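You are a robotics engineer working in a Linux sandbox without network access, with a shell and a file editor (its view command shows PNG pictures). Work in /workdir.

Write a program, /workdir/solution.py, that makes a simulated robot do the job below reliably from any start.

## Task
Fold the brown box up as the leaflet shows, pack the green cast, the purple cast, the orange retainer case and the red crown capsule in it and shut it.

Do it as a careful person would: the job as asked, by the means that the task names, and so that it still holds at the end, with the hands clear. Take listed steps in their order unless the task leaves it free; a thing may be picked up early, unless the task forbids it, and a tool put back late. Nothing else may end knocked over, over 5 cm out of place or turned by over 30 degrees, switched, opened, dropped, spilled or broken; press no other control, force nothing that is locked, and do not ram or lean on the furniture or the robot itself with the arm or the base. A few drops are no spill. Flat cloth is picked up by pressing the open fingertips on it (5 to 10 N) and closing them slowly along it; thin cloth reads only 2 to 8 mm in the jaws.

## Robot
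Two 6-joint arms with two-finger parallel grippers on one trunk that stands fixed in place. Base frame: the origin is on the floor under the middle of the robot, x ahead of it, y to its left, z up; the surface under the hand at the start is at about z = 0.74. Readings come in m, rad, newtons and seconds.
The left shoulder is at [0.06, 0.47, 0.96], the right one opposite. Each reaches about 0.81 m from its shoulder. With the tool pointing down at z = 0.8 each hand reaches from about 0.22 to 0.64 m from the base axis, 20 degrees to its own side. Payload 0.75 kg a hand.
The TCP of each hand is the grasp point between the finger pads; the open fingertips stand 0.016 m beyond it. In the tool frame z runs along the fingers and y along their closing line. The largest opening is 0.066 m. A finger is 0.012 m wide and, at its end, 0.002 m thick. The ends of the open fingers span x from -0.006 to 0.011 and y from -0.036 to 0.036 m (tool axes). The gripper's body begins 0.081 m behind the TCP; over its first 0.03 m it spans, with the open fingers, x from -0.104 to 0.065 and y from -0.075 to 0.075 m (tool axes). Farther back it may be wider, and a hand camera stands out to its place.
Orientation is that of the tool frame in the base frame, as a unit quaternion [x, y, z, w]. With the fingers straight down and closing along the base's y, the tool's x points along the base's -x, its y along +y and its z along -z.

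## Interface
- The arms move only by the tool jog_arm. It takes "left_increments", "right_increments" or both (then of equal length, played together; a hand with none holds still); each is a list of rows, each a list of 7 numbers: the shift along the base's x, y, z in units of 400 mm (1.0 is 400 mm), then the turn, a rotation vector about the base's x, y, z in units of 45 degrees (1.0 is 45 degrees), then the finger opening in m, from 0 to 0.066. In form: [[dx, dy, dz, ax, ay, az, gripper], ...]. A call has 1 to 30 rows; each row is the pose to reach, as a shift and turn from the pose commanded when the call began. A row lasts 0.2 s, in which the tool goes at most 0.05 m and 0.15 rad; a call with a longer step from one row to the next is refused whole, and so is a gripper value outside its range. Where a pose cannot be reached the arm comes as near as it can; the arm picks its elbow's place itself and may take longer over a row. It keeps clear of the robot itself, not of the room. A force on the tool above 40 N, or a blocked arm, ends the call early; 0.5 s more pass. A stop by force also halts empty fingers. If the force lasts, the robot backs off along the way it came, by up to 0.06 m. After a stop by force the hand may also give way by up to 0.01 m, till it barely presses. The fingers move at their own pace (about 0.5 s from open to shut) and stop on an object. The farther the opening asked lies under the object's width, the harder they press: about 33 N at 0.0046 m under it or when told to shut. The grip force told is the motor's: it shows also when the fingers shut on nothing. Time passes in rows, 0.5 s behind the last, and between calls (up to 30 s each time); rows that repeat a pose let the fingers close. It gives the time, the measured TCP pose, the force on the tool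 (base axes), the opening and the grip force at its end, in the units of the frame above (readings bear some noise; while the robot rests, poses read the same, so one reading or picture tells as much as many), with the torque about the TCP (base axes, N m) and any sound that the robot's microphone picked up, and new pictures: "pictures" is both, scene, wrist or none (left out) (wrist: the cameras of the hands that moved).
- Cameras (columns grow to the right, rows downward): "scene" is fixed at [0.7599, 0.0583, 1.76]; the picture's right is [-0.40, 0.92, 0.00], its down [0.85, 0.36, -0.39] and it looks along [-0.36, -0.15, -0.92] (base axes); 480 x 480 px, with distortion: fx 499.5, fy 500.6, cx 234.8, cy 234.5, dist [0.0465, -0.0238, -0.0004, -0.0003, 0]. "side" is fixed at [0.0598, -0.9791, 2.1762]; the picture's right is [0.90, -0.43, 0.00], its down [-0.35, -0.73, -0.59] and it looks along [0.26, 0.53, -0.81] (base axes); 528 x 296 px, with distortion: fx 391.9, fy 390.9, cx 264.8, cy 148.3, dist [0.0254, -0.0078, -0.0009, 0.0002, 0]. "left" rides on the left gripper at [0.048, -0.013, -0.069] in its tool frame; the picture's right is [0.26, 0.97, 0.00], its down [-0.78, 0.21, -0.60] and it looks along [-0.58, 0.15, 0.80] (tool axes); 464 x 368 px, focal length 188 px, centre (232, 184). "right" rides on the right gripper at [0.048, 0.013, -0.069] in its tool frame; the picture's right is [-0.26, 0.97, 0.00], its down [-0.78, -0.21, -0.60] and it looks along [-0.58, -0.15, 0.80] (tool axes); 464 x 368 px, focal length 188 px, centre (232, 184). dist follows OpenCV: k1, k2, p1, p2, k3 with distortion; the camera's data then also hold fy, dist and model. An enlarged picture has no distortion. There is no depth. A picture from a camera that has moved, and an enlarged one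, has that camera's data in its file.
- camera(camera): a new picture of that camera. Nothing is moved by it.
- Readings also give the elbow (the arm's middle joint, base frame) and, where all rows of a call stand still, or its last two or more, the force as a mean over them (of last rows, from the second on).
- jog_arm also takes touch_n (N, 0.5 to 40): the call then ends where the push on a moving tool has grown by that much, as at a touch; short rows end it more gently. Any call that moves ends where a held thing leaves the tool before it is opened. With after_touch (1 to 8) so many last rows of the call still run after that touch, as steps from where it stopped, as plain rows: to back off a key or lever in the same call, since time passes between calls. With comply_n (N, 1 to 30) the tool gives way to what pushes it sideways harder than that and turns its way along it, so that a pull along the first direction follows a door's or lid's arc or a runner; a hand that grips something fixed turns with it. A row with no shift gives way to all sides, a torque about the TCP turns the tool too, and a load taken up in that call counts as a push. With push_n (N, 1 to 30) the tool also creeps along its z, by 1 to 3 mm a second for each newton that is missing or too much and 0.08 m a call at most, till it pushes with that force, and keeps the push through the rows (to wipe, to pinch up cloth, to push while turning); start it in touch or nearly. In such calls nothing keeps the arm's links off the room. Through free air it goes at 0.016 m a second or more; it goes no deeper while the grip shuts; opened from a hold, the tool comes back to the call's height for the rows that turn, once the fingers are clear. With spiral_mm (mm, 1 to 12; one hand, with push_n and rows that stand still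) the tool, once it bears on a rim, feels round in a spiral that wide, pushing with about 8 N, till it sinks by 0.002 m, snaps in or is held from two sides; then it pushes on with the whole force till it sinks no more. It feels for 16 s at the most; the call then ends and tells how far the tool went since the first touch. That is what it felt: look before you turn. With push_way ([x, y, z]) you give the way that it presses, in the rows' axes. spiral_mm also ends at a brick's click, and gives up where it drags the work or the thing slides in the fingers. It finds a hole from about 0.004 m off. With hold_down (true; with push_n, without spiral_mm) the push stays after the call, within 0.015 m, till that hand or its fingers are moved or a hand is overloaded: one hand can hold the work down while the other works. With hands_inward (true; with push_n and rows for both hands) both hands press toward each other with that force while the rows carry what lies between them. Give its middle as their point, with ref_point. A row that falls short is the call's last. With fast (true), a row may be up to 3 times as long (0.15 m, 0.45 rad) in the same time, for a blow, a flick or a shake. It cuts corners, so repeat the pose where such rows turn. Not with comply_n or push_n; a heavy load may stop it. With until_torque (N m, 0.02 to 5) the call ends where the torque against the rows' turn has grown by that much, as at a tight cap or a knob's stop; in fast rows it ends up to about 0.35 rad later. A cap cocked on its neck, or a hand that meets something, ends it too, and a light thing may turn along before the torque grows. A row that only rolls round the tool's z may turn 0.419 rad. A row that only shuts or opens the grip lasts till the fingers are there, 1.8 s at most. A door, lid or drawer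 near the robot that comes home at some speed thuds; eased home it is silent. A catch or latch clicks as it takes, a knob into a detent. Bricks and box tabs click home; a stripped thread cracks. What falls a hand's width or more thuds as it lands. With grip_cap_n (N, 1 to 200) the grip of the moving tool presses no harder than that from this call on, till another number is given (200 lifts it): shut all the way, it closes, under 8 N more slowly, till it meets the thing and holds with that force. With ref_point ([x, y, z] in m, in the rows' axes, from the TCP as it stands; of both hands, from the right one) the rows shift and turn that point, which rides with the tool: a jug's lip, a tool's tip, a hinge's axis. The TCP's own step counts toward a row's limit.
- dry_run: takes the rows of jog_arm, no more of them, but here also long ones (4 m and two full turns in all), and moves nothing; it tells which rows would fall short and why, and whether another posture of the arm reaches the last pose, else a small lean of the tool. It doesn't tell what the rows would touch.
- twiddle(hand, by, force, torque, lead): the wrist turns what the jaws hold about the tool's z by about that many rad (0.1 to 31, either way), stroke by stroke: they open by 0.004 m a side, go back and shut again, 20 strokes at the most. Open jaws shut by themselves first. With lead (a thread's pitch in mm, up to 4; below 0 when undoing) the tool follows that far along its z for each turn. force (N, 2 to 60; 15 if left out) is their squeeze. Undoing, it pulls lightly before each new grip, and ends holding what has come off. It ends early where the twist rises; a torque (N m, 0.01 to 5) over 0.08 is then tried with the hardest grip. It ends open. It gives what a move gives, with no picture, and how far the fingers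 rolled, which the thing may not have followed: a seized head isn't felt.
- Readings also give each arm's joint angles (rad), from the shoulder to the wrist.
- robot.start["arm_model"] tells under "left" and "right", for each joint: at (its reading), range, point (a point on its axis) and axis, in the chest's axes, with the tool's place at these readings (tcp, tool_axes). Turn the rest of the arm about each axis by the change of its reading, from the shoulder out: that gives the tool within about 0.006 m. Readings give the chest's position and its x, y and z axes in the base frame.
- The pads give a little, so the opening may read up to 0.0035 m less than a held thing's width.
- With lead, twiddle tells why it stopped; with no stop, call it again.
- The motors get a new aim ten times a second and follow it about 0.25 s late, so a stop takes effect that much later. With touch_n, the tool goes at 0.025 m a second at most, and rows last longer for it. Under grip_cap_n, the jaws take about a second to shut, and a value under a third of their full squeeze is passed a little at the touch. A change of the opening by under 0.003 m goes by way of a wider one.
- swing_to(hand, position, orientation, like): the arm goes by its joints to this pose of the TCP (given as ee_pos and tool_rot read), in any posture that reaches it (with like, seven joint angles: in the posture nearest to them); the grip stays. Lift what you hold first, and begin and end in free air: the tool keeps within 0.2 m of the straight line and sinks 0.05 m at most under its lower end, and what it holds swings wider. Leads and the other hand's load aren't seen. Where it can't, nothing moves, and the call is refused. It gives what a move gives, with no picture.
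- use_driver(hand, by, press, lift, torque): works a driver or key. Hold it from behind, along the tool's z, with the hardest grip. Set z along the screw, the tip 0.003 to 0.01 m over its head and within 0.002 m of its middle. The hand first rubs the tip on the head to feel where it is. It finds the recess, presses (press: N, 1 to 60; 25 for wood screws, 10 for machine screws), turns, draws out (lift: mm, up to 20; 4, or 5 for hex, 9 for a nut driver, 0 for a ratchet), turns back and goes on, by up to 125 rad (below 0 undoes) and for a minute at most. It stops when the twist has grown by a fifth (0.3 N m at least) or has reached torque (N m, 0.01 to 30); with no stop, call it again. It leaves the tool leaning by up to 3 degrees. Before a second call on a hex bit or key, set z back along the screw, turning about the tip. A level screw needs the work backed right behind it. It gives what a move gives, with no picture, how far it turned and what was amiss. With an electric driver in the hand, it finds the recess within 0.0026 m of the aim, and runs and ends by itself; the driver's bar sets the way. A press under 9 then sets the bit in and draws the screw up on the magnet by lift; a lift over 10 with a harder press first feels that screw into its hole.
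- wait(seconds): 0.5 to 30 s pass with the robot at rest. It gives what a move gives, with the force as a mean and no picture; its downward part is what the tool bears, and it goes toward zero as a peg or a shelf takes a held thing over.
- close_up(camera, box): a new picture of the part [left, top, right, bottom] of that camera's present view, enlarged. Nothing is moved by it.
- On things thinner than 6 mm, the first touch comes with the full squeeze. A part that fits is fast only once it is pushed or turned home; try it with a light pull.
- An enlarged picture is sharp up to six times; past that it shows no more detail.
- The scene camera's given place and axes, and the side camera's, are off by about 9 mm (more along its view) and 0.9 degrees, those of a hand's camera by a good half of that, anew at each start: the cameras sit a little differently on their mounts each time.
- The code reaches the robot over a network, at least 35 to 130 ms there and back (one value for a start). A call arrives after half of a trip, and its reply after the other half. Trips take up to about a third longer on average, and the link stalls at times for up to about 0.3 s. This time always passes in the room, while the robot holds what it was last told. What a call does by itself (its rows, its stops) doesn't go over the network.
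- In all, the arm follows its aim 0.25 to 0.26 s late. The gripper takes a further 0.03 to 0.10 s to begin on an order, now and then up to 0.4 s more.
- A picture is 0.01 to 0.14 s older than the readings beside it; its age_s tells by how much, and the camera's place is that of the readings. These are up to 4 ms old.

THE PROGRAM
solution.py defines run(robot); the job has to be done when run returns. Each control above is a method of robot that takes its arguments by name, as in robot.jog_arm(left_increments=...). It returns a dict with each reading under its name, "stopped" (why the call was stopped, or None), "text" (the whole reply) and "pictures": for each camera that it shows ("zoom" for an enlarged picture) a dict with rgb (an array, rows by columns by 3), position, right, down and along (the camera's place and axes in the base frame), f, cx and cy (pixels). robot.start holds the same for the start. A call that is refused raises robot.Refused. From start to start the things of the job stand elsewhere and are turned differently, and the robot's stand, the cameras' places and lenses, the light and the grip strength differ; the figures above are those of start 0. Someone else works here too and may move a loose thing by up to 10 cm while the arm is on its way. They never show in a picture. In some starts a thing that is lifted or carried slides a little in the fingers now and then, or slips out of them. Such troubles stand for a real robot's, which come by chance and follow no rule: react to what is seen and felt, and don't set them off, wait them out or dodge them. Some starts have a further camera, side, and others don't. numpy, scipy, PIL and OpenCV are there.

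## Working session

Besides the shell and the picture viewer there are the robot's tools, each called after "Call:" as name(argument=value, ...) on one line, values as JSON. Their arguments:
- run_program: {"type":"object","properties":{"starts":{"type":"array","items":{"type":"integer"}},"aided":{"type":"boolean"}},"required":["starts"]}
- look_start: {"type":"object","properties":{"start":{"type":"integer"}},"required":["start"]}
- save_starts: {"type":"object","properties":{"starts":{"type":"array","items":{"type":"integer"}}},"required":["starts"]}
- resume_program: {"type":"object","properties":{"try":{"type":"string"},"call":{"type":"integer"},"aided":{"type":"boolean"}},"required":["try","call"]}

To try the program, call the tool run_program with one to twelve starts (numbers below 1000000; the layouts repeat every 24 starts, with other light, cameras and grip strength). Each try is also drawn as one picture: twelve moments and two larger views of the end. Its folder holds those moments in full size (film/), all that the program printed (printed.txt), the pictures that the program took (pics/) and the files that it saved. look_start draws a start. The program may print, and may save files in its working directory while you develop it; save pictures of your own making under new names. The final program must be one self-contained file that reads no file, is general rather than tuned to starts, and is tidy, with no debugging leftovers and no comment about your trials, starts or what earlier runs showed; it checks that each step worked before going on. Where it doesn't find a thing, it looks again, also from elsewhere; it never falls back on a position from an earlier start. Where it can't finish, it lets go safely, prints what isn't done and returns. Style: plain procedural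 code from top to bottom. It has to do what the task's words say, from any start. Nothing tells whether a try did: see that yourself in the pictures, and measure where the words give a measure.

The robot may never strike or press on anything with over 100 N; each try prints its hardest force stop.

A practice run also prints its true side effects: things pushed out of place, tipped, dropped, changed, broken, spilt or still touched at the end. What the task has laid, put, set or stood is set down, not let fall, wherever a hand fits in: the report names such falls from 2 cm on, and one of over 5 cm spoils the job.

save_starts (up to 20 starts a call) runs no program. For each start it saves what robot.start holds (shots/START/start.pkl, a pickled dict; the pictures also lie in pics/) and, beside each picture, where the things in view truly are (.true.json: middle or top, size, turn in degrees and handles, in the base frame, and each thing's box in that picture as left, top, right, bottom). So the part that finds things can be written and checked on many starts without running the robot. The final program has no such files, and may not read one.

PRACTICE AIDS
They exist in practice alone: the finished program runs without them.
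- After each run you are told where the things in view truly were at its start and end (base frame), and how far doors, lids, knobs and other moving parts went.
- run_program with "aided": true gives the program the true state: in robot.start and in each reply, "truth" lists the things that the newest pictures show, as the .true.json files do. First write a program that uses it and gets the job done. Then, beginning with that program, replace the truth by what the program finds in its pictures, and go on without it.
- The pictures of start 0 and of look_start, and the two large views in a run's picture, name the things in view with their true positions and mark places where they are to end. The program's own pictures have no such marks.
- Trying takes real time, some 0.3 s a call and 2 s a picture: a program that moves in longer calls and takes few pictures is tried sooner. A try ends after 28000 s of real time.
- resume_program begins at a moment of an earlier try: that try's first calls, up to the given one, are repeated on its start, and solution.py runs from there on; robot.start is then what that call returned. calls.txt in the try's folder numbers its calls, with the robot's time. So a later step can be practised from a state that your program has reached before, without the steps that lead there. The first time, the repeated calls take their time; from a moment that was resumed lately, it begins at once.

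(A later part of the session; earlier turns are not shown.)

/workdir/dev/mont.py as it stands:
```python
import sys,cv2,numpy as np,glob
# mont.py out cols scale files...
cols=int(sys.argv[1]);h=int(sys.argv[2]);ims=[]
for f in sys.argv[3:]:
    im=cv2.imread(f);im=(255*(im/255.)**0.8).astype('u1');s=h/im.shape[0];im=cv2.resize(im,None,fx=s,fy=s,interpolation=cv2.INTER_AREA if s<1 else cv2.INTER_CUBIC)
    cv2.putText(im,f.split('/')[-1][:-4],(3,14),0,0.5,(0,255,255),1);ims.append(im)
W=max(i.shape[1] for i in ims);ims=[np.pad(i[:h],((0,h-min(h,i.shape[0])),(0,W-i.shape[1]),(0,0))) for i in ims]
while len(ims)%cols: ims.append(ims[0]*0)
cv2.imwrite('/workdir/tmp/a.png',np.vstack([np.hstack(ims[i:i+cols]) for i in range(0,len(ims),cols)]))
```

Call:
run_program(starts=[3,21,22,8], aided=true)

```text
start 3: the program ran to its end; ended at 345 s after 154 calls; force stops 0; side effects: none; picture: runs/029_start3/film.png
truly, at the start (base frame, m): brown box middle [0.308, -0.007, 0.741], turned 0.0 degrees; green cast middle [0.351, -0.233, 0.758], turned -85.0 degrees; brown box inside top [0.308, -0.006, 0.743], turned 0.0 degrees; purple cast middle [0.46, -0.308, 0.758], turned -85.0 degrees; orange retainer case middle [0.454, -0.222, 0.757], turned -85.0 degrees; red crown capsule middle [0.361, -0.322, 0.755], turned -85.0 degrees; brown box left side middle [0.194, -0.006, 0.741], turned to 0.0 degrees (shut 90.0, open 0.0); brown box front wall middle [0.307, -0.112, 0.741], turned to -0.0 degrees (shut 90.0, open 0.0); brown box back wall middle [0.309, 0.097, 0.741], turned to -0.0 degrees (shut 90.0, open 0.0); brown box wall top middle [0.307, -0.137, 0.741], turned to -0.0 degrees (shut 90.0, open 0.0); brown box right side middle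 [0.422, -0.008, 0.741], turned to 0.0 degrees (shut 90.0, open 0.0); brown box left back ear middle [0.195, 0.097, 0.741], turned to 0.0 degrees (shut 90.0, open 0.0); brown box left front ear middle [0.193, -0.113, 0.741], turned to -0.0 degrees (shut 90.0, open 0.0); brown box inner wall middle [0.307, -0.163, 0.741], turned to 0.0 degrees (shut 90.0, open 0.0); brown box right back ear middle [0.423, 0.095, 0.741], turned to 0.0 degrees (shut 90.0, open 0.0); brown box right front ear middle [0.421, -0.115, 0.741], turned to -0.0 degrees (shut 90.0, open 0.0)
truly, at the end (base frame, m): brown box middle [0.376, 0.026, 0.742], turned -25.0 degrees; green cast middle [0.351, -0.233, 0.758], turned -85.0 degrees; brown box inside top [0.377, 0.027, 0.743], turned -25.0 degrees; purple cast middle [0.46, -0.308, 0.758], turned -85.0 degrees; orange retainer case middle [0.454, -0.222, 0.757], turned -85.0 degrees; red crown capsule middle [0.361, -0.322, 0.755], turned -85.0 degrees; teal t-shirt middle [0.336, -0.55, 0.785], its own corners (two of the hem, then the upper outer ends) [[0.38, -0.414, 0.746], [0.354, -0.55, 0.745], [0.259, -0.464, 0.747], [0.415, -0.48, 0.745]], the middle of its top edge [0.327, -0.69, 0.753], 13% lying open; folded teal t-shirt middle [0.402, 0.503, 0.769], turned -89.0 degrees; folded teal t-shirt middle [0.407, 0.507, 0.749], turned -91.0 degrees; dispatch tray middle [0.406, -0.271, 0.746], turned -85.0 degrees; brown box left lid wing middle [0.369, 0.257, 0.742], turned to 0.3 degrees (shut 90.0, open 0.0); grey laundry basket middle [0.465, -0.55, 0.765], turned -90.0 degrees; brown box left back ear middle [0.317, 0.168, 0.742], turned to 0.1 degrees (shut 90.0, open 0.0); brown box lid flap middle [0.502, 0.295, 0.742], turned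 to 0.3 degrees (shut 90.0, open 0.0); brown box lid middle [0.462, 0.21, 0.741], turned to -0.0 degrees (shut 90.0, open 0.0); brown box inner wall middle [0.31, -0.115, 0.742], turned to -0.0 degrees (shut 90.0, open 0.0)
truly, parts that move: brown box left side turns from 90 (shut) to 0 (open) degrees: 0 at the start, -0.1 to 4.8 on the way, 0 at the end; brown box front wall turns from 90 (shut) to 0 (open) degrees: -0 at the start, -0 to 0.3 on the way, 0.3 at the end; brown box back wall turns from 90 (shut) to 0 (open) degrees: -0 at the start, -0.1 to 2.1 on the way, 0 at the end; brown box wall top turns from 90 (shut) to 0 (open) degrees: -0 at the start, -0 to 0.6 on the way, 0.5 at the end; brown box right side turns from 90 (shut) to 0 (open) degrees: 0 at the start, 0 to 7.1 on the way, -0 at the end; brown box left back ear turns from 90 (shut) to 0 (open) degrees: 0 at the start, 0 to 0.1 on the way, 0.1 at the end; brown box left front ear turns from 90 (shut) to 0 (open) degrees: -0 at the start, -0.1 to 0.1 on the way, 0 at the end; brown box inner wall turns from 90 (shut) to 0 (open) degrees: 0 at the start, 0 to 0 on the way, -0 at the end
0.9145322 [np.int64(284), np.int64(201), np.int64(207), np.int64(218), np.int64(133), np.int64(97), np.int64(182), np.int64(180), np.int64(157), np.int64(144), np.int64(113), np.int64(169), np.int64(122)]
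MARK survey t 70.9
placed [ 0.375   0.0449 -0.4092] [ 0.375   0.045  -0.4363]
MARK placed t 99.8
12 10 7  land [-9.8  1.1 -0.5] slid [ 2.   0.  -0.4] F [-20.7, 16.5, 12.3] -> 6.7 225.0 F [-15.0, 9.4, -6.5] ns 4.8 fs 5.7
12 10 7  land [-9.1  1.1 -0.6] slid [ 2.5  0.6 -0.5] F [-20.5, 17.1, 9.9] -> 6.8 224.7 F [-14.5, 9.4, -7.6] ns 1.1 fs 6.7
20 10 7  land [-9.5  2.  -0.1] slid [ 2.4  1.6 -0.2] F [-16.6, 13.0, 10.2] -> 10.1 213.7 F [-1.6, 2.2, -6.6] ns 0.1 fs -0.0
20 10 7  land [-8.6  1.2 -0.3] slid [ 2.3  0.3 -0.3] F [-18.3, 14.1, 14.7] -> 9.9 213.9 F [-2.4, 2.4, -5.9] ns 1.2 fs -0.0
12 10 11  land [-9.7  1.8 -0.5] slid [ 1.6  0.8 -0.5] F [-19.2, 15.5, 17.7] -> 6.9 225.5 F [-14.4, 9.1, -6.2] ns 0.9 fs 7.1
20 6 7  land [-8.9  1.2 -0. ] slid [ 1.3  0.7 -0.1] F [-15.6, 14.6, 13.3] -> 6.9 226.8 F [-10.1, 6.6, -6.3] ns 0.8 fs 7.0
28 8 7  land [-9.2  1.5  0.1] slid [1.8 3.1 0.1] F [-12.8, 11.9, 10.4] -> 9.7 217.7 F [-0.4, 1.8, -5.5] ns 0.1 fs -0.0
20 14 10  land [-9.   1.9 -0.1] slid [ 3.4  3.2 -0.4] F [-16.8, 12.8, 10.7] -> 11.3 209.8 F [-1.1, 0.9, -6.2] ns 0.0 fs -0.0

start 21: the program ran to its end; ended at 411 s after 178 calls; force stops 0; side effects: none; picture: runs/029_start21/film.png
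truly, at the start (base frame, m): brown box middle [0.409, 0.042, 0.741], turned 28.0 degrees; green cast middle [0.315, -0.22, 0.758], turned -99.0 degrees; brown box inside top [0.408, 0.044, 0.743], turned 28.0 degrees; purple cast middle [0.403, -0.319, 0.758], turned -99.0 degrees; orange retainer case middle [0.418, -0.235, 0.757], turned -99.0 degrees; red crown capsule middle [0.303, -0.308, 0.755], turned -99.0 degrees; teal t-shirt middle [0.386, -0.55, 0.785], its own corners (two of the hem, then the upper outer ends) [[0.43, -0.414, 0.746], [0.404, -0.55, 0.745], [0.309, -0.464, 0.747], [0.465, -0.48, 0.745]], the middle of its top edge [0.377, -0.69, 0.753], 13% lying open; brown box left side middle [0.308, -0.012, 0.741], turned to 0.0 degrees (shut 90.0, open 0.0); brown box left back ear middle [0.26, 0.08, 0.741], turned to 0.0 degrees (shut 90.0, open 0.0); grey laundry basket middle [0.515, -0.55, 0.765], turned -90.0 degrees; dispatch tray middle [0.36, -0.27, 0.746], turned -99.0 degrees; brown box left front ear middle [0.359, -0.106, 0.741], turned to -0.0 degrees (shut 90.0, open 0.0); brown box back wall middle [0.36, 0.134, 0.741], turned to -0.0 degrees (shut 90.0, open 0.0); teal t-shirt middle [0.636, -0.55, 0.785], its own corners (two of the hem, then the upper outer ends) [[0.66, -0.41, 0.746], [0.654, -0.548, 0.745], [0.548, -0.476, 0.747], [0.704, -0.471, 0.745]], the middle of its top edge [0.646, -0.69, 0.753], 13% lying open; brown box front wall middle [0.458, -0.05, 0.741], turned to -0.0 degrees (shut 90.0, open 0.0); brown box left lid wing middle [0.22, 0.175, 0.741], turned to 0.0 degrees (shut 90.0, open 0.0)
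truly, at the end (base frame, m): brown box middle [0.382, 0.021, 0.741], turned -24.0 degrees; green cast middle [0.315, -0.22, 0.758], turned -99.0 degrees; brown box inside top [0.383, 0.022, 0.743], turned -24.0 degrees; purple cast middle [0.403, -0.319, 0.758], turned -99.0 degrees; orange retainer case middle [0.418, -0.235, 0.757], turned -99.0 degrees; red crown capsule middle [0.303, -0.308, 0.755], turned -99.0 degrees; teal t-shirt middle [0.386, -0.55, 0.785], its own corners (two of the hem, then the upper outer ends) [[0.43, -0.414, 0.746], [0.404, -0.55, 0.745], [0.309, -0.464, 0.747], [0.465, -0.48, 0.745]], the middle of its top edge [0.377, -0.69, 0.753], 13% lying open; folded teal t-shirt middle [0.452, 0.503, 0.769], turned -89.0 degrees; dispatch tray middle [0.36, -0.27, 0.746], turned -99.0 degrees; folded teal t-shirt middle [0.457, 0.507, 0.749], turned -91.0 degrees; brown box left lid wing middle [0.371, 0.252, 0.742], turned to 0.4 degrees (shut 90.0, open 0.0); brown box left back ear middle [0.32, 0.162, 0.742], turned to 0.1 degrees (shut 90.0, open 0.0); brown box lid flap middle [0.503, 0.293, 0.742], turned to 0.4 degrees (shut 90.0, open 0.0); grey laundry basket middle [0.515, -0.55, 0.765], turned -90.0 degrees; brown box lid middle [0.465, 0.207, 0.742], turned to -0.1 degrees (shut 90.0, open 0.0); brown box inner wall middle [0.319, -0.121, 0.742], turned to -0.0 degrees (shut 90.0, open 0.0)
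truly, parts that move: brown box left side turns from 90 (shut) to 0 (open) degrees: 0 at the start, -0.1 to 2 on the way, 0.7 at the end; brown box left back ear turns from 90 (shut) to 0 (open) degrees: 0 at the start, 0 to 0.1 on the way, 0.1 at the end; brown box left front ear turns from 90 (shut) to 0 (open) degrees: -0 at the start, -0.1 to 0.1 on the way, -0 at the end; brown box back wall turns from 90 (shut) to 0 (open) degrees: -0 at the start, -0.1 to 2.2 on the way, 0 at the end; brown box front wall turns from 90 (shut) to 0 (open) degrees: -0 at the start, -0.1 to 0.3 on the way, 0.2 at the end; brown box left lid wing turns from 90 (shut) to 0 (open) degrees: 0 at the start, 0 to 0.4 on the way, 0.4 at the end; brown box lid flap turns from 90 (shut) to 0 (open) degrees: 0 at the start, 0 to 0.4 on the way, 0.4 at the end; brown box right lid wing turns from 90 (shut) to 0 (open) degrees: 0 at the start, 0 to 0.7 on the way, 0.7 at the end
  !! left move<survey<run reach 0.383 pitch 0.78 roll 2.97 lift 0.40 
0.9628405 [np.int64(312), np.int64(149), np.int64(174), np.int64(179), np.int64(111), np.int64(141), np.int64(146), np.int64(190), np.int64(198), np.int64(175), np.int64(173), np.int64(114), np.int64(125)]
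MARK survey t 73.3
placed [ 0.3842  0.0343 -0.4056] [ 0.375   0.045  -0.4363]
placed [ 0.3869  0.0408 -0.2412] [ 0.375   0.045  -0.4363]
placed [ 0.3805  0.0409 -0.4018] [ 0.375   0.045  -0.4363]
MARK placed t 160.3
12 10 7  land [-8.8  1.   0.3] slid [ 2.1 -1.8 -0. ] F [-18.9, 13.8, 14.8] -> 7.0 225.3 F [-14.8, 9.2, -7.0] ns 1.2 fs 6.7
12 10 7  land [-9.4  0.8  0.1] slid [ 1.3 -1.2  0.2] F [-20.4, 16.6, 13.7] -> 7.0 226.3 F [-15.1, 9.6, -6.2] ns 0.9 fs 6.9
20 10 7  land [-9.3  0.4  0.4] slid [1.4 0.3 0.4] F [-19.8, 16.8, 12.9] -> 10.2 214.2 F [0.0, 1.1, -5.9] ns 1.1 fs -0.1
20 10 7  land [-10.6   0.3   0.3] slid [ 1.8 -0.3  0.4] F [-19.4, 16.4, 11.6] -> 7.2 225.8 F [-13.6, 9.4, -5.5] ns 2.0 fs 6.8
12 10 11  land [-10.8   1.2   0.3] slid [0.9 0.3 0.1] F [-22.3, 17.2, 22.0] -> 6.7 226.4 F [-14.7, 10.4, -5.7] ns 0.9 fs 6.8
20 6 7  land [-9.1  1.6  0.4] slid [0.7 1.6 0.4] F [-16.6, 16.5, 18.0] -> 6.9 227.5 F [-9.7, 8.6, -6.9] ns 0.8 fs 7.0
28 8 7  land [-10.1  -0.2   0.8] slid [0.5 0.3 0.7] F [-19.0, 16.1, 15.9] -> 7.4 227.1 F [-11.7, 8.6, -4.7] ns 2.0 fs 7.0
20 14 10  land [-9.5  2.3  0.4] slid [3.2 1.5 0.3] F [-18.2, 13.7, 15.6] -> 11.3 209.2 F [-1.7, 1.4, -6.0] ns 0.7 fs -0.0

start 22: the program ran to its end; ended at 414 s after 178 calls; force stops 0; side effects: none; picture: runs/029_start22/film.png
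truly, at the start (base frame, m): brown box middle [0.439, 0.025, 0.741], turned -6.0 degrees; green cast middle [0.446, -0.232, 0.758], turned -91.0 degrees; brown box inside top [0.439, 0.027, 0.743], turned -6.0 degrees; purple cast middle [0.547, -0.317, 0.758], turned -91.0 degrees; orange retainer case middle [0.549, -0.231, 0.757], turned -91.0 degrees; red crown capsule middle [0.447, -0.321, 0.755], turned -91.0 degrees; brown box left side middle [0.326, 0.036, 0.741], turned to 0.0 degrees (shut 90.0, open 0.0); brown box left back ear middle [0.336, 0.14, 0.741], turned to 0.0 degrees (shut 90.0, open 0.0); brown box left front ear middle [0.315, -0.07, 0.741], turned to -0.0 degrees (shut 90.0, open 0.0); brown box back wall middle [0.449, 0.129, 0.741], turned to -0.0 degrees (shut 90.0, open 0.0); brown box front wall middle [0.429, -0.078, 0.741], turned to -0.0 degrees (shut 90.0, open 0.0); teal t-shirt middle [0.486, -0.55, 0.785], its own corners (two of the hem, then the upper outer ends) [[0.53, -0.414, 0.746], [0.504, -0.55, 0.745], [0.409, -0.464, 0.747], [0.565, -0.48, 0.745]], the middle of its top edge [0.477, -0.69, 0.753], 13% lying open; brown box wall top middle [0.427, -0.104, 0.741], turned to -0.0 degrees (shut 90.0, open 0.0); dispatch tray middle [0.497, -0.274, 0.746], turned -91.0 degrees; brown box inner wall middle [0.424, -0.129, 0.741], turned to 0.0 degrees (shut 90.0, open 0.0); brown box right side middle [0.553, 0.014, 0.741], turned to 0.0 degrees (shut 90.0, open 0.0)
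truly, at the end (base frame, m): brown box middle [0.424, 0.019, 0.741], turned -22.0 degrees; green cast middle [0.446, -0.232, 0.758], turned -91.0 degrees; brown box inside top [0.425, 0.021, 0.743], turned -22.0 degrees; purple cast middle [0.547, -0.317, 0.758], turned -91.0 degrees; orange retainer case middle [0.549, -0.231, 0.757], turned -91.0 degrees; red crown capsule middle [0.447, -0.321, 0.755], turned -91.0 degrees; teal t-shirt middle [0.486, -0.55, 0.785], its own corners (two of the hem, then the upper outer ends) [[0.53, -0.414, 0.746], [0.504, -0.55, 0.745], [0.409, -0.464, 0.747], [0.565, -0.48, 0.745]], the middle of its top edge [0.477, -0.69, 0.753], 13% lying open; brown box left lid wing middle [0.404, 0.25, 0.742], turned to 0.2 degrees (shut 90.0, open 0.0); folded teal t-shirt middle [0.552, 0.502, 0.769], turned -89.0 degrees; dispatch tray middle [0.497, -0.274, 0.746], turned -91.0 degrees; folded teal t-shirt middle [0.557, 0.507, 0.749], turned -91.0 degrees; brown box left back ear middle [0.357, 0.158, 0.742], turned to 0.0 degrees (shut 90.0, open 0.0); brown box lid flap middle [0.534, 0.296, 0.742], turned to 0.3 degrees (shut 90.0, open 0.0); brown box lid middle [0.499, 0.208, 0.742], turned to -0.1 degrees (shut 90.0, open 0.0); brown box inner wall middle [0.366, -0.125, 0.742], turned to -0.0 degrees (shut 90.0, open 0.0); brown box wall top middle [0.376, -0.102, 0.742], turned to 0.5 degrees (shut 90.0, open 0.0)
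truly, parts that move: brown box left side turns from 90 (shut) to 0 (open) degrees: 0 at the start, -0.1 to 1.9 on the way, 1.1 at the end; brown box left back ear turns from 90 (shut) to 0 (open) degrees: 0 at the start, 0 to 0.1 on the way, 0 at the end; brown box left front ear turns from 90 (shut) to 0 (open) degrees: -0 at the start, -0.2 to 0.1 on the way, -0.2 at the end; brown box back wall turns from 90 (shut) to 0 (open) degrees: -0 at the start, -0.1 to 2.1 on the way, 0.1 at the end; brown box front wall turns from 90 (shut) to 0 (open) degrees: -0 at the start, -0.1 to 0.3 on the way, 0.2 at the end; brown box wall top turns from 90 (shut) to 0 (open) degrees: -0 at the start, -0 to 0.6 on the way, 0.5 at the end; brown box inner wall turns from 90 (shut) to 0 (open) degrees: 0 at the start, 0 to 0 on the way, -0 at the end; brown box right side turns from 90 (shut) to 0 (open) degrees: 0 at the start, 0 to 6.4 on the way, -0 at the end
  !! left move<survey<run reach 0.457 pitch 0.91 roll 2.90 lift 0.61 
0.9329331 [np.int64(322), np.int64(183), np.int64(166), np.int64(184), np.int64(124), np.int64(111), np.int64(150), np.int64(158), np.int64(135), np.int64(144), np.int64(123), np.int64(152), np.int64(102)]
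MARK survey t 75.0
placed [ 0.4304  0.035  -0.3039] [ 0.414   0.045  -0.4363]
placed [ 0.4267  0.0394 -0.3659] [ 0.414   0.045  -0.4363]
placed [ 0.4228  0.0394 -0.3801] [ 0.414   0.045  -0.4363]
MARK placed t 160.7
12 10 7  land [-9.2  0.4  0.5] slid [2.5 1.1 0.6] F [-20.9, 17.2, 11.0] -> 6.8 225.6 F [-13.8, 9.5, -6.4] ns 1.0 fs 6.4
12 10 7  land [-9.4  0.5  0.6] slid [2.4 0.8 0.3] F [-19.8, 17.4, 9.3] -> 6.3 225.3 F [-12.9, 10.8, -8.0] ns 0.7 fs 6.1
20 10 7  land [-9.7  1.1  0.9] slid [3.  1.1 0.9] F [-19.9, 17.0, 12.9] -> 6.7 224.7 F [-14.5, 10.3, -5.2] ns 1.9 fs 6.2
20 10 7  land [-9.1  1.   0.6] slid [2.  1.3 0.8] F [-19.0, 15.8, 10.1] -> 6.9 226.1 F [-14.2, 10.0, -6.3] ns 1.8 fs 6.4
12 10 11  land [-9.4 -0.1  0.4] slid [ 1.7 -0.   0.4] F [-20.8, 16.8, 16.6] -> 6.0 225.8 F [-14.5, 9.3, -6.4] ns 0.9 fs 6.0
20 6 7  land [-8.9  1.7  0.9] slid [1.3 1.4 1.1] F [-15.0, 11.1, 13.6] -> 6.4 226.5 F [-9.0, 7.6, -8.1] ns 0.7 fs 6.4
28 8 7  land [-8.6 -1.   1. ] slid [1.8 0.2 1.2] F [-15.7, 13.9, 12.9] -> 9.5 217.8 F [-1.6, 1.3, -6.3] ns 0.4 fs -0.0
20 14 10  land [-9.7  0.9  0.8] slid [3.3 2.9 0.5] F [-20.9, 18.3, 12.0] -> 6.3 223.0 F [-17.2, 11.5, -6.8] ns 1.7 fs 5.9

start 8: the program ran to its end; ended at 382 s after 168 calls; force stops 0; side effects: none; picture: runs/029_start8/film.png
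truly, at the start (base frame, m): brown box middle [0.351, 0.011, 0.741], turned -2.0 degrees; green cast middle [0.339, -0.219, 0.758], turned -92.0 degrees; brown box inside top [0.351, 0.013, 0.743], turned -2.0 degrees; purple cast middle [0.438, -0.306, 0.758], turned -92.0 degrees; orange retainer case middle [0.442, -0.22, 0.757], turned -92.0 degrees; red crown capsule middle [0.338, -0.308, 0.755], turned -92.0 degrees; brown box back wall middle [0.354, 0.116, 0.741], turned to -0.0 degrees (shut 90.0, open 0.0); brown box right side middle [0.465, 0.007, 0.741], turned to 0.0 degrees (shut 90.0, open 0.0); brown box left side middle [0.237, 0.015, 0.741], turned to 0.0 degrees (shut 90.0, open 0.0); brown box right back ear middle [0.468, 0.111, 0.741], turned to 0.0 degrees (shut 90.0, open 0.0); brown box left back ear middle [0.24, 0.119, 0.741], turned to 0.0 degrees (shut 90.0, open 0.0); brown box front wall middle [0.347, -0.093, 0.741], turned to -0.0 degrees (shut 90.0, open 0.0); dispatch tray middle [0.389, -0.262, 0.746], turned -92.0 degrees; brown box lid middle [0.358, 0.215, 0.741], turned to 0.0 degrees (shut 90.0, open 0.0); brown box wall top middle [0.346, -0.119, 0.741], turned to -0.0 degrees (shut 90.0, open 0.0); brown box right front ear middle [0.461, -0.099, 0.741], turned to -0.0 degrees (shut 90.0, open 0.0)
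truly, at the end (base frame, m): brown box middle [0.374, 0.031, 0.742], turned -27.0 degrees; green cast middle [0.339, -0.219, 0.758], turned -92.0 degrees; brown box inside top [0.375, 0.032, 0.743], turned -27.0 degrees; purple cast middle [0.438, -0.306, 0.758], turned -92.0 degrees; orange retainer case middle [0.442, -0.22, 0.757], turned -92.0 degrees; red crown capsule middle [0.338, -0.308, 0.755], turned -92.0 degrees; teal t-shirt middle [0.386, -0.55, 0.785], its own corners (two of the hem, then the upper outer ends) [[0.43, -0.414, 0.746], [0.405, -0.55, 0.745], [0.309, -0.464, 0.747], [0.465, -0.48, 0.745]], the middle of its top edge [0.377, -0.689, 0.753], 13% lying open; folded teal t-shirt middle [0.451, 0.503, 0.769], turned -89.0 degrees; folded teal t-shirt middle [0.457, 0.507, 0.749], turned -91.0 degrees; brown box left lid wing middle [0.375, 0.262, 0.742], turned to 0.2 degrees (shut 90.0, open 0.0); dispatch tray middle [0.389, -0.262, 0.746], turned -92.0 degrees; brown box left back ear middle [0.32, 0.175, 0.742], turned to 0.1 degrees (shut 90.0, open 0.0); brown box lid flap middle [0.509, 0.296, 0.742], turned to 0.3 degrees (shut 90.0, open 0.0); grey laundry basket middle [0.515, -0.55, 0.765], turned -90.0 degrees; brown box lid middle [0.467, 0.212, 0.742], turned to -0.1 degrees (shut 90.0, open 0.0); brown box inner wall middle [0.304, -0.108, 0.742], turned to -0.0 degrees (shut 90.0, open 0.0)
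truly, parts that move: brown box back wall turns from 90 (shut) to 0 (open) degrees: -0 at the start, -0.1 to 2.2 on the way, 0.1 at the end; brown box right side turns from 90 (shut) to 0 (open) degrees: 0 at the start, -0.1 to 6.9 on the way, -0 at the end; brown box left side turns from 90 (shut) to 0 (open) degrees: 0 at the start, -0.1 to 2 on the way, 0 at the end; brown box right back ear turns from 90 (shut) to 0 (open) degrees: 0 at the start, 0 to 1.8 on the way, 1.4 at the end; brown box left back ear turns from 90 (shut) to 0 (open) degrees: 0 at the start, 0 to 0.1 on the way, 0.1 at the end; brown box front wall turns from 90 (shut) to 0 (open) degrees: -0 at the start, -0.1 to 0.3 on the way, 0.2 at the end; brown box lid turns from 90 (shut) to 0 (open) degrees: 0 at the start, -0.2 to 0.1 on the way, -0.1 at the end; brown box wall top turns from 90 (shut) to 0 (open) degrees: -0 at the start, -0 to 0.7 on the way, 0.6 at the end
  !! left move<survey<run reach 0.390 pitch 0.79 roll 2.90 lift 0.41 
0.9502349 [np.int64(349), np.int64(201), np.int64(199), np.int64(183), np.int64(158), np.int64(107), np.int64(173), np.int64(186), np.int64(126), np.int64(137), np.int64(122), np.int64(156), np.int64(83)]
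MARK survey t 76.0
placed [ 0.376   0.0427 -0.3522] [ 0.375   0.045  -0.4363]
placed [ 0.3757  0.0431 -0.4144] [ 0.375   0.045  -0.4363]
MARK placed t 132.0
12 10 7  land [-10.    2.1  -0. ] slid [ 2.7  2.1 -0.1] F [-18.1, 15.3, 10.3] -> 10.0 210.9 F [-0.6, 1.0, -5.2] ns 0.0 fs -0.0
12 10 7  land [-9.4  1.4  0.1] slid [2.3 1.4 0.1] F [-17.6, 14.7, 10.5] -> 10.2 212.0 F [-1.5, 1.5, -5.6] ns 0.2 fs -0.0
20 10 7  land [-9.6  0.2  0.4] slid [3.  0.4 0.4] F [-16.1, 12.6, 13.3] -> 7.0 224.9 F [-13.8, 10.2, -6.5] ns 2.0 fs 6.5
20 10 7  land [-9.6  1.4  0.5] slid [3.  1.9 0.4] F [-15.6, 12.3, 10.6] -> 10.3 211.9 F [-1.6, 1.2, -5.6] ns 0.0 fs -0.0
12 10 11  land [-9.   1.4 -0. ] slid [ 2.8  1.  -0.1] F [-18.0, 14.3, 16.0] -> 10.4 210.9 F [-1.2, 1.7, -7.4] ns 0.2 fs -0.0
20 6 7  land [-9.5  1.2  0.2] slid [2.4 0.9 0.3] F [-14.1, 12.5, 12.7] -> 7.2 226.0 F [-9.5, 8.3, -6.4] ns 1.4 fs 6.9
28 8 7   >> left hand out of reach, approached as far as the arm can: row 23 (row 23: the arm would meet the robot's body; short by 0.015 m and 0.0 rad)
   >> left hand out of reach, approached as far as the arm can: row 1 (row 1: the arm would meet the robot's body; short by 0.009 m and 0.017 rad)
  land [-9.7 -0.6 28.6] slid [ 4.8  2.5 25.9] F [-3.7, 6.9, 2.7] -> 8.8 221.1 F [-1.3, 1.2, -3.8] ns 1.2 fs -0.0
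20 14 10  land [-9.4  2.1  0.4] slid [4.7 2.9 0. ] F [-18.5, 17.1, 14.8] -> 10.9 206.7 F [-0.3, 1.9, -6.4] ns 0.0 fs -0.0
```

```bash
cd /workdir
sed -n 38,80p runs/029_start21/calls.txt | tr '\n' ';'; ls runs/029_start21/film; python3 dev/mont.py 4 400 runs/029_start21/film/0[1-4]*
```

```text
38 77.8 s jog_arm;39 79.0 s jog_arm;40 80.5 s jog_arm;41 83.9 s jog_arm;42 85.2 s jog_arm;43 86.6 s jog_arm;44 92.0 s jog_arm;45 94.2 s jog_arm;46 96.3 s jog_arm;47 99.8 s jog_arm;48 103.8 s jog_arm;49 103.9 s close_up;50 108.5 s jog_arm;51 109.8 s jog_arm;52 111.3 s jog_arm;53 115.1 s jog_arm;54 116.4 s jog_arm;55 117.9 s jog_arm;56 119.2 s jog_arm;57 121.3 s jog_arm;58 123.4 s jog_arm;59 126.8 s jog_arm;60 130.7 s jog_arm;61 130.9 s close_up;62 135.6 s jog_arm;63 136.9 s jog_arm;64 138.4 s jog_arm;65 142.0 s jog_arm;66 143.3 s jog_arm;67 144.8 s jog_arm;68 146.8 s jog_arm;69 148.9 s jog_arm;70 151.0 s jog_arm;71 154.5 s jog_arm;72 158.5 s jog_arm;73 158.6 s close_up;74 160.3 s wait;75 164.9 s jog_arm;76 166.2 s jog_arm;77 167.6 s jog_arm;78 172.7 s jog_arm;79 174.3 s jog_arm;80 176.0 s jog_arm;00_0s.png
01_18s.png
02_46s.png
03_73s.png
04_100s.png
05_121s.png
06_155s.png
07_187s.png
08_236s.png
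09_285s.png
10_363s.png
11_411s.png
```

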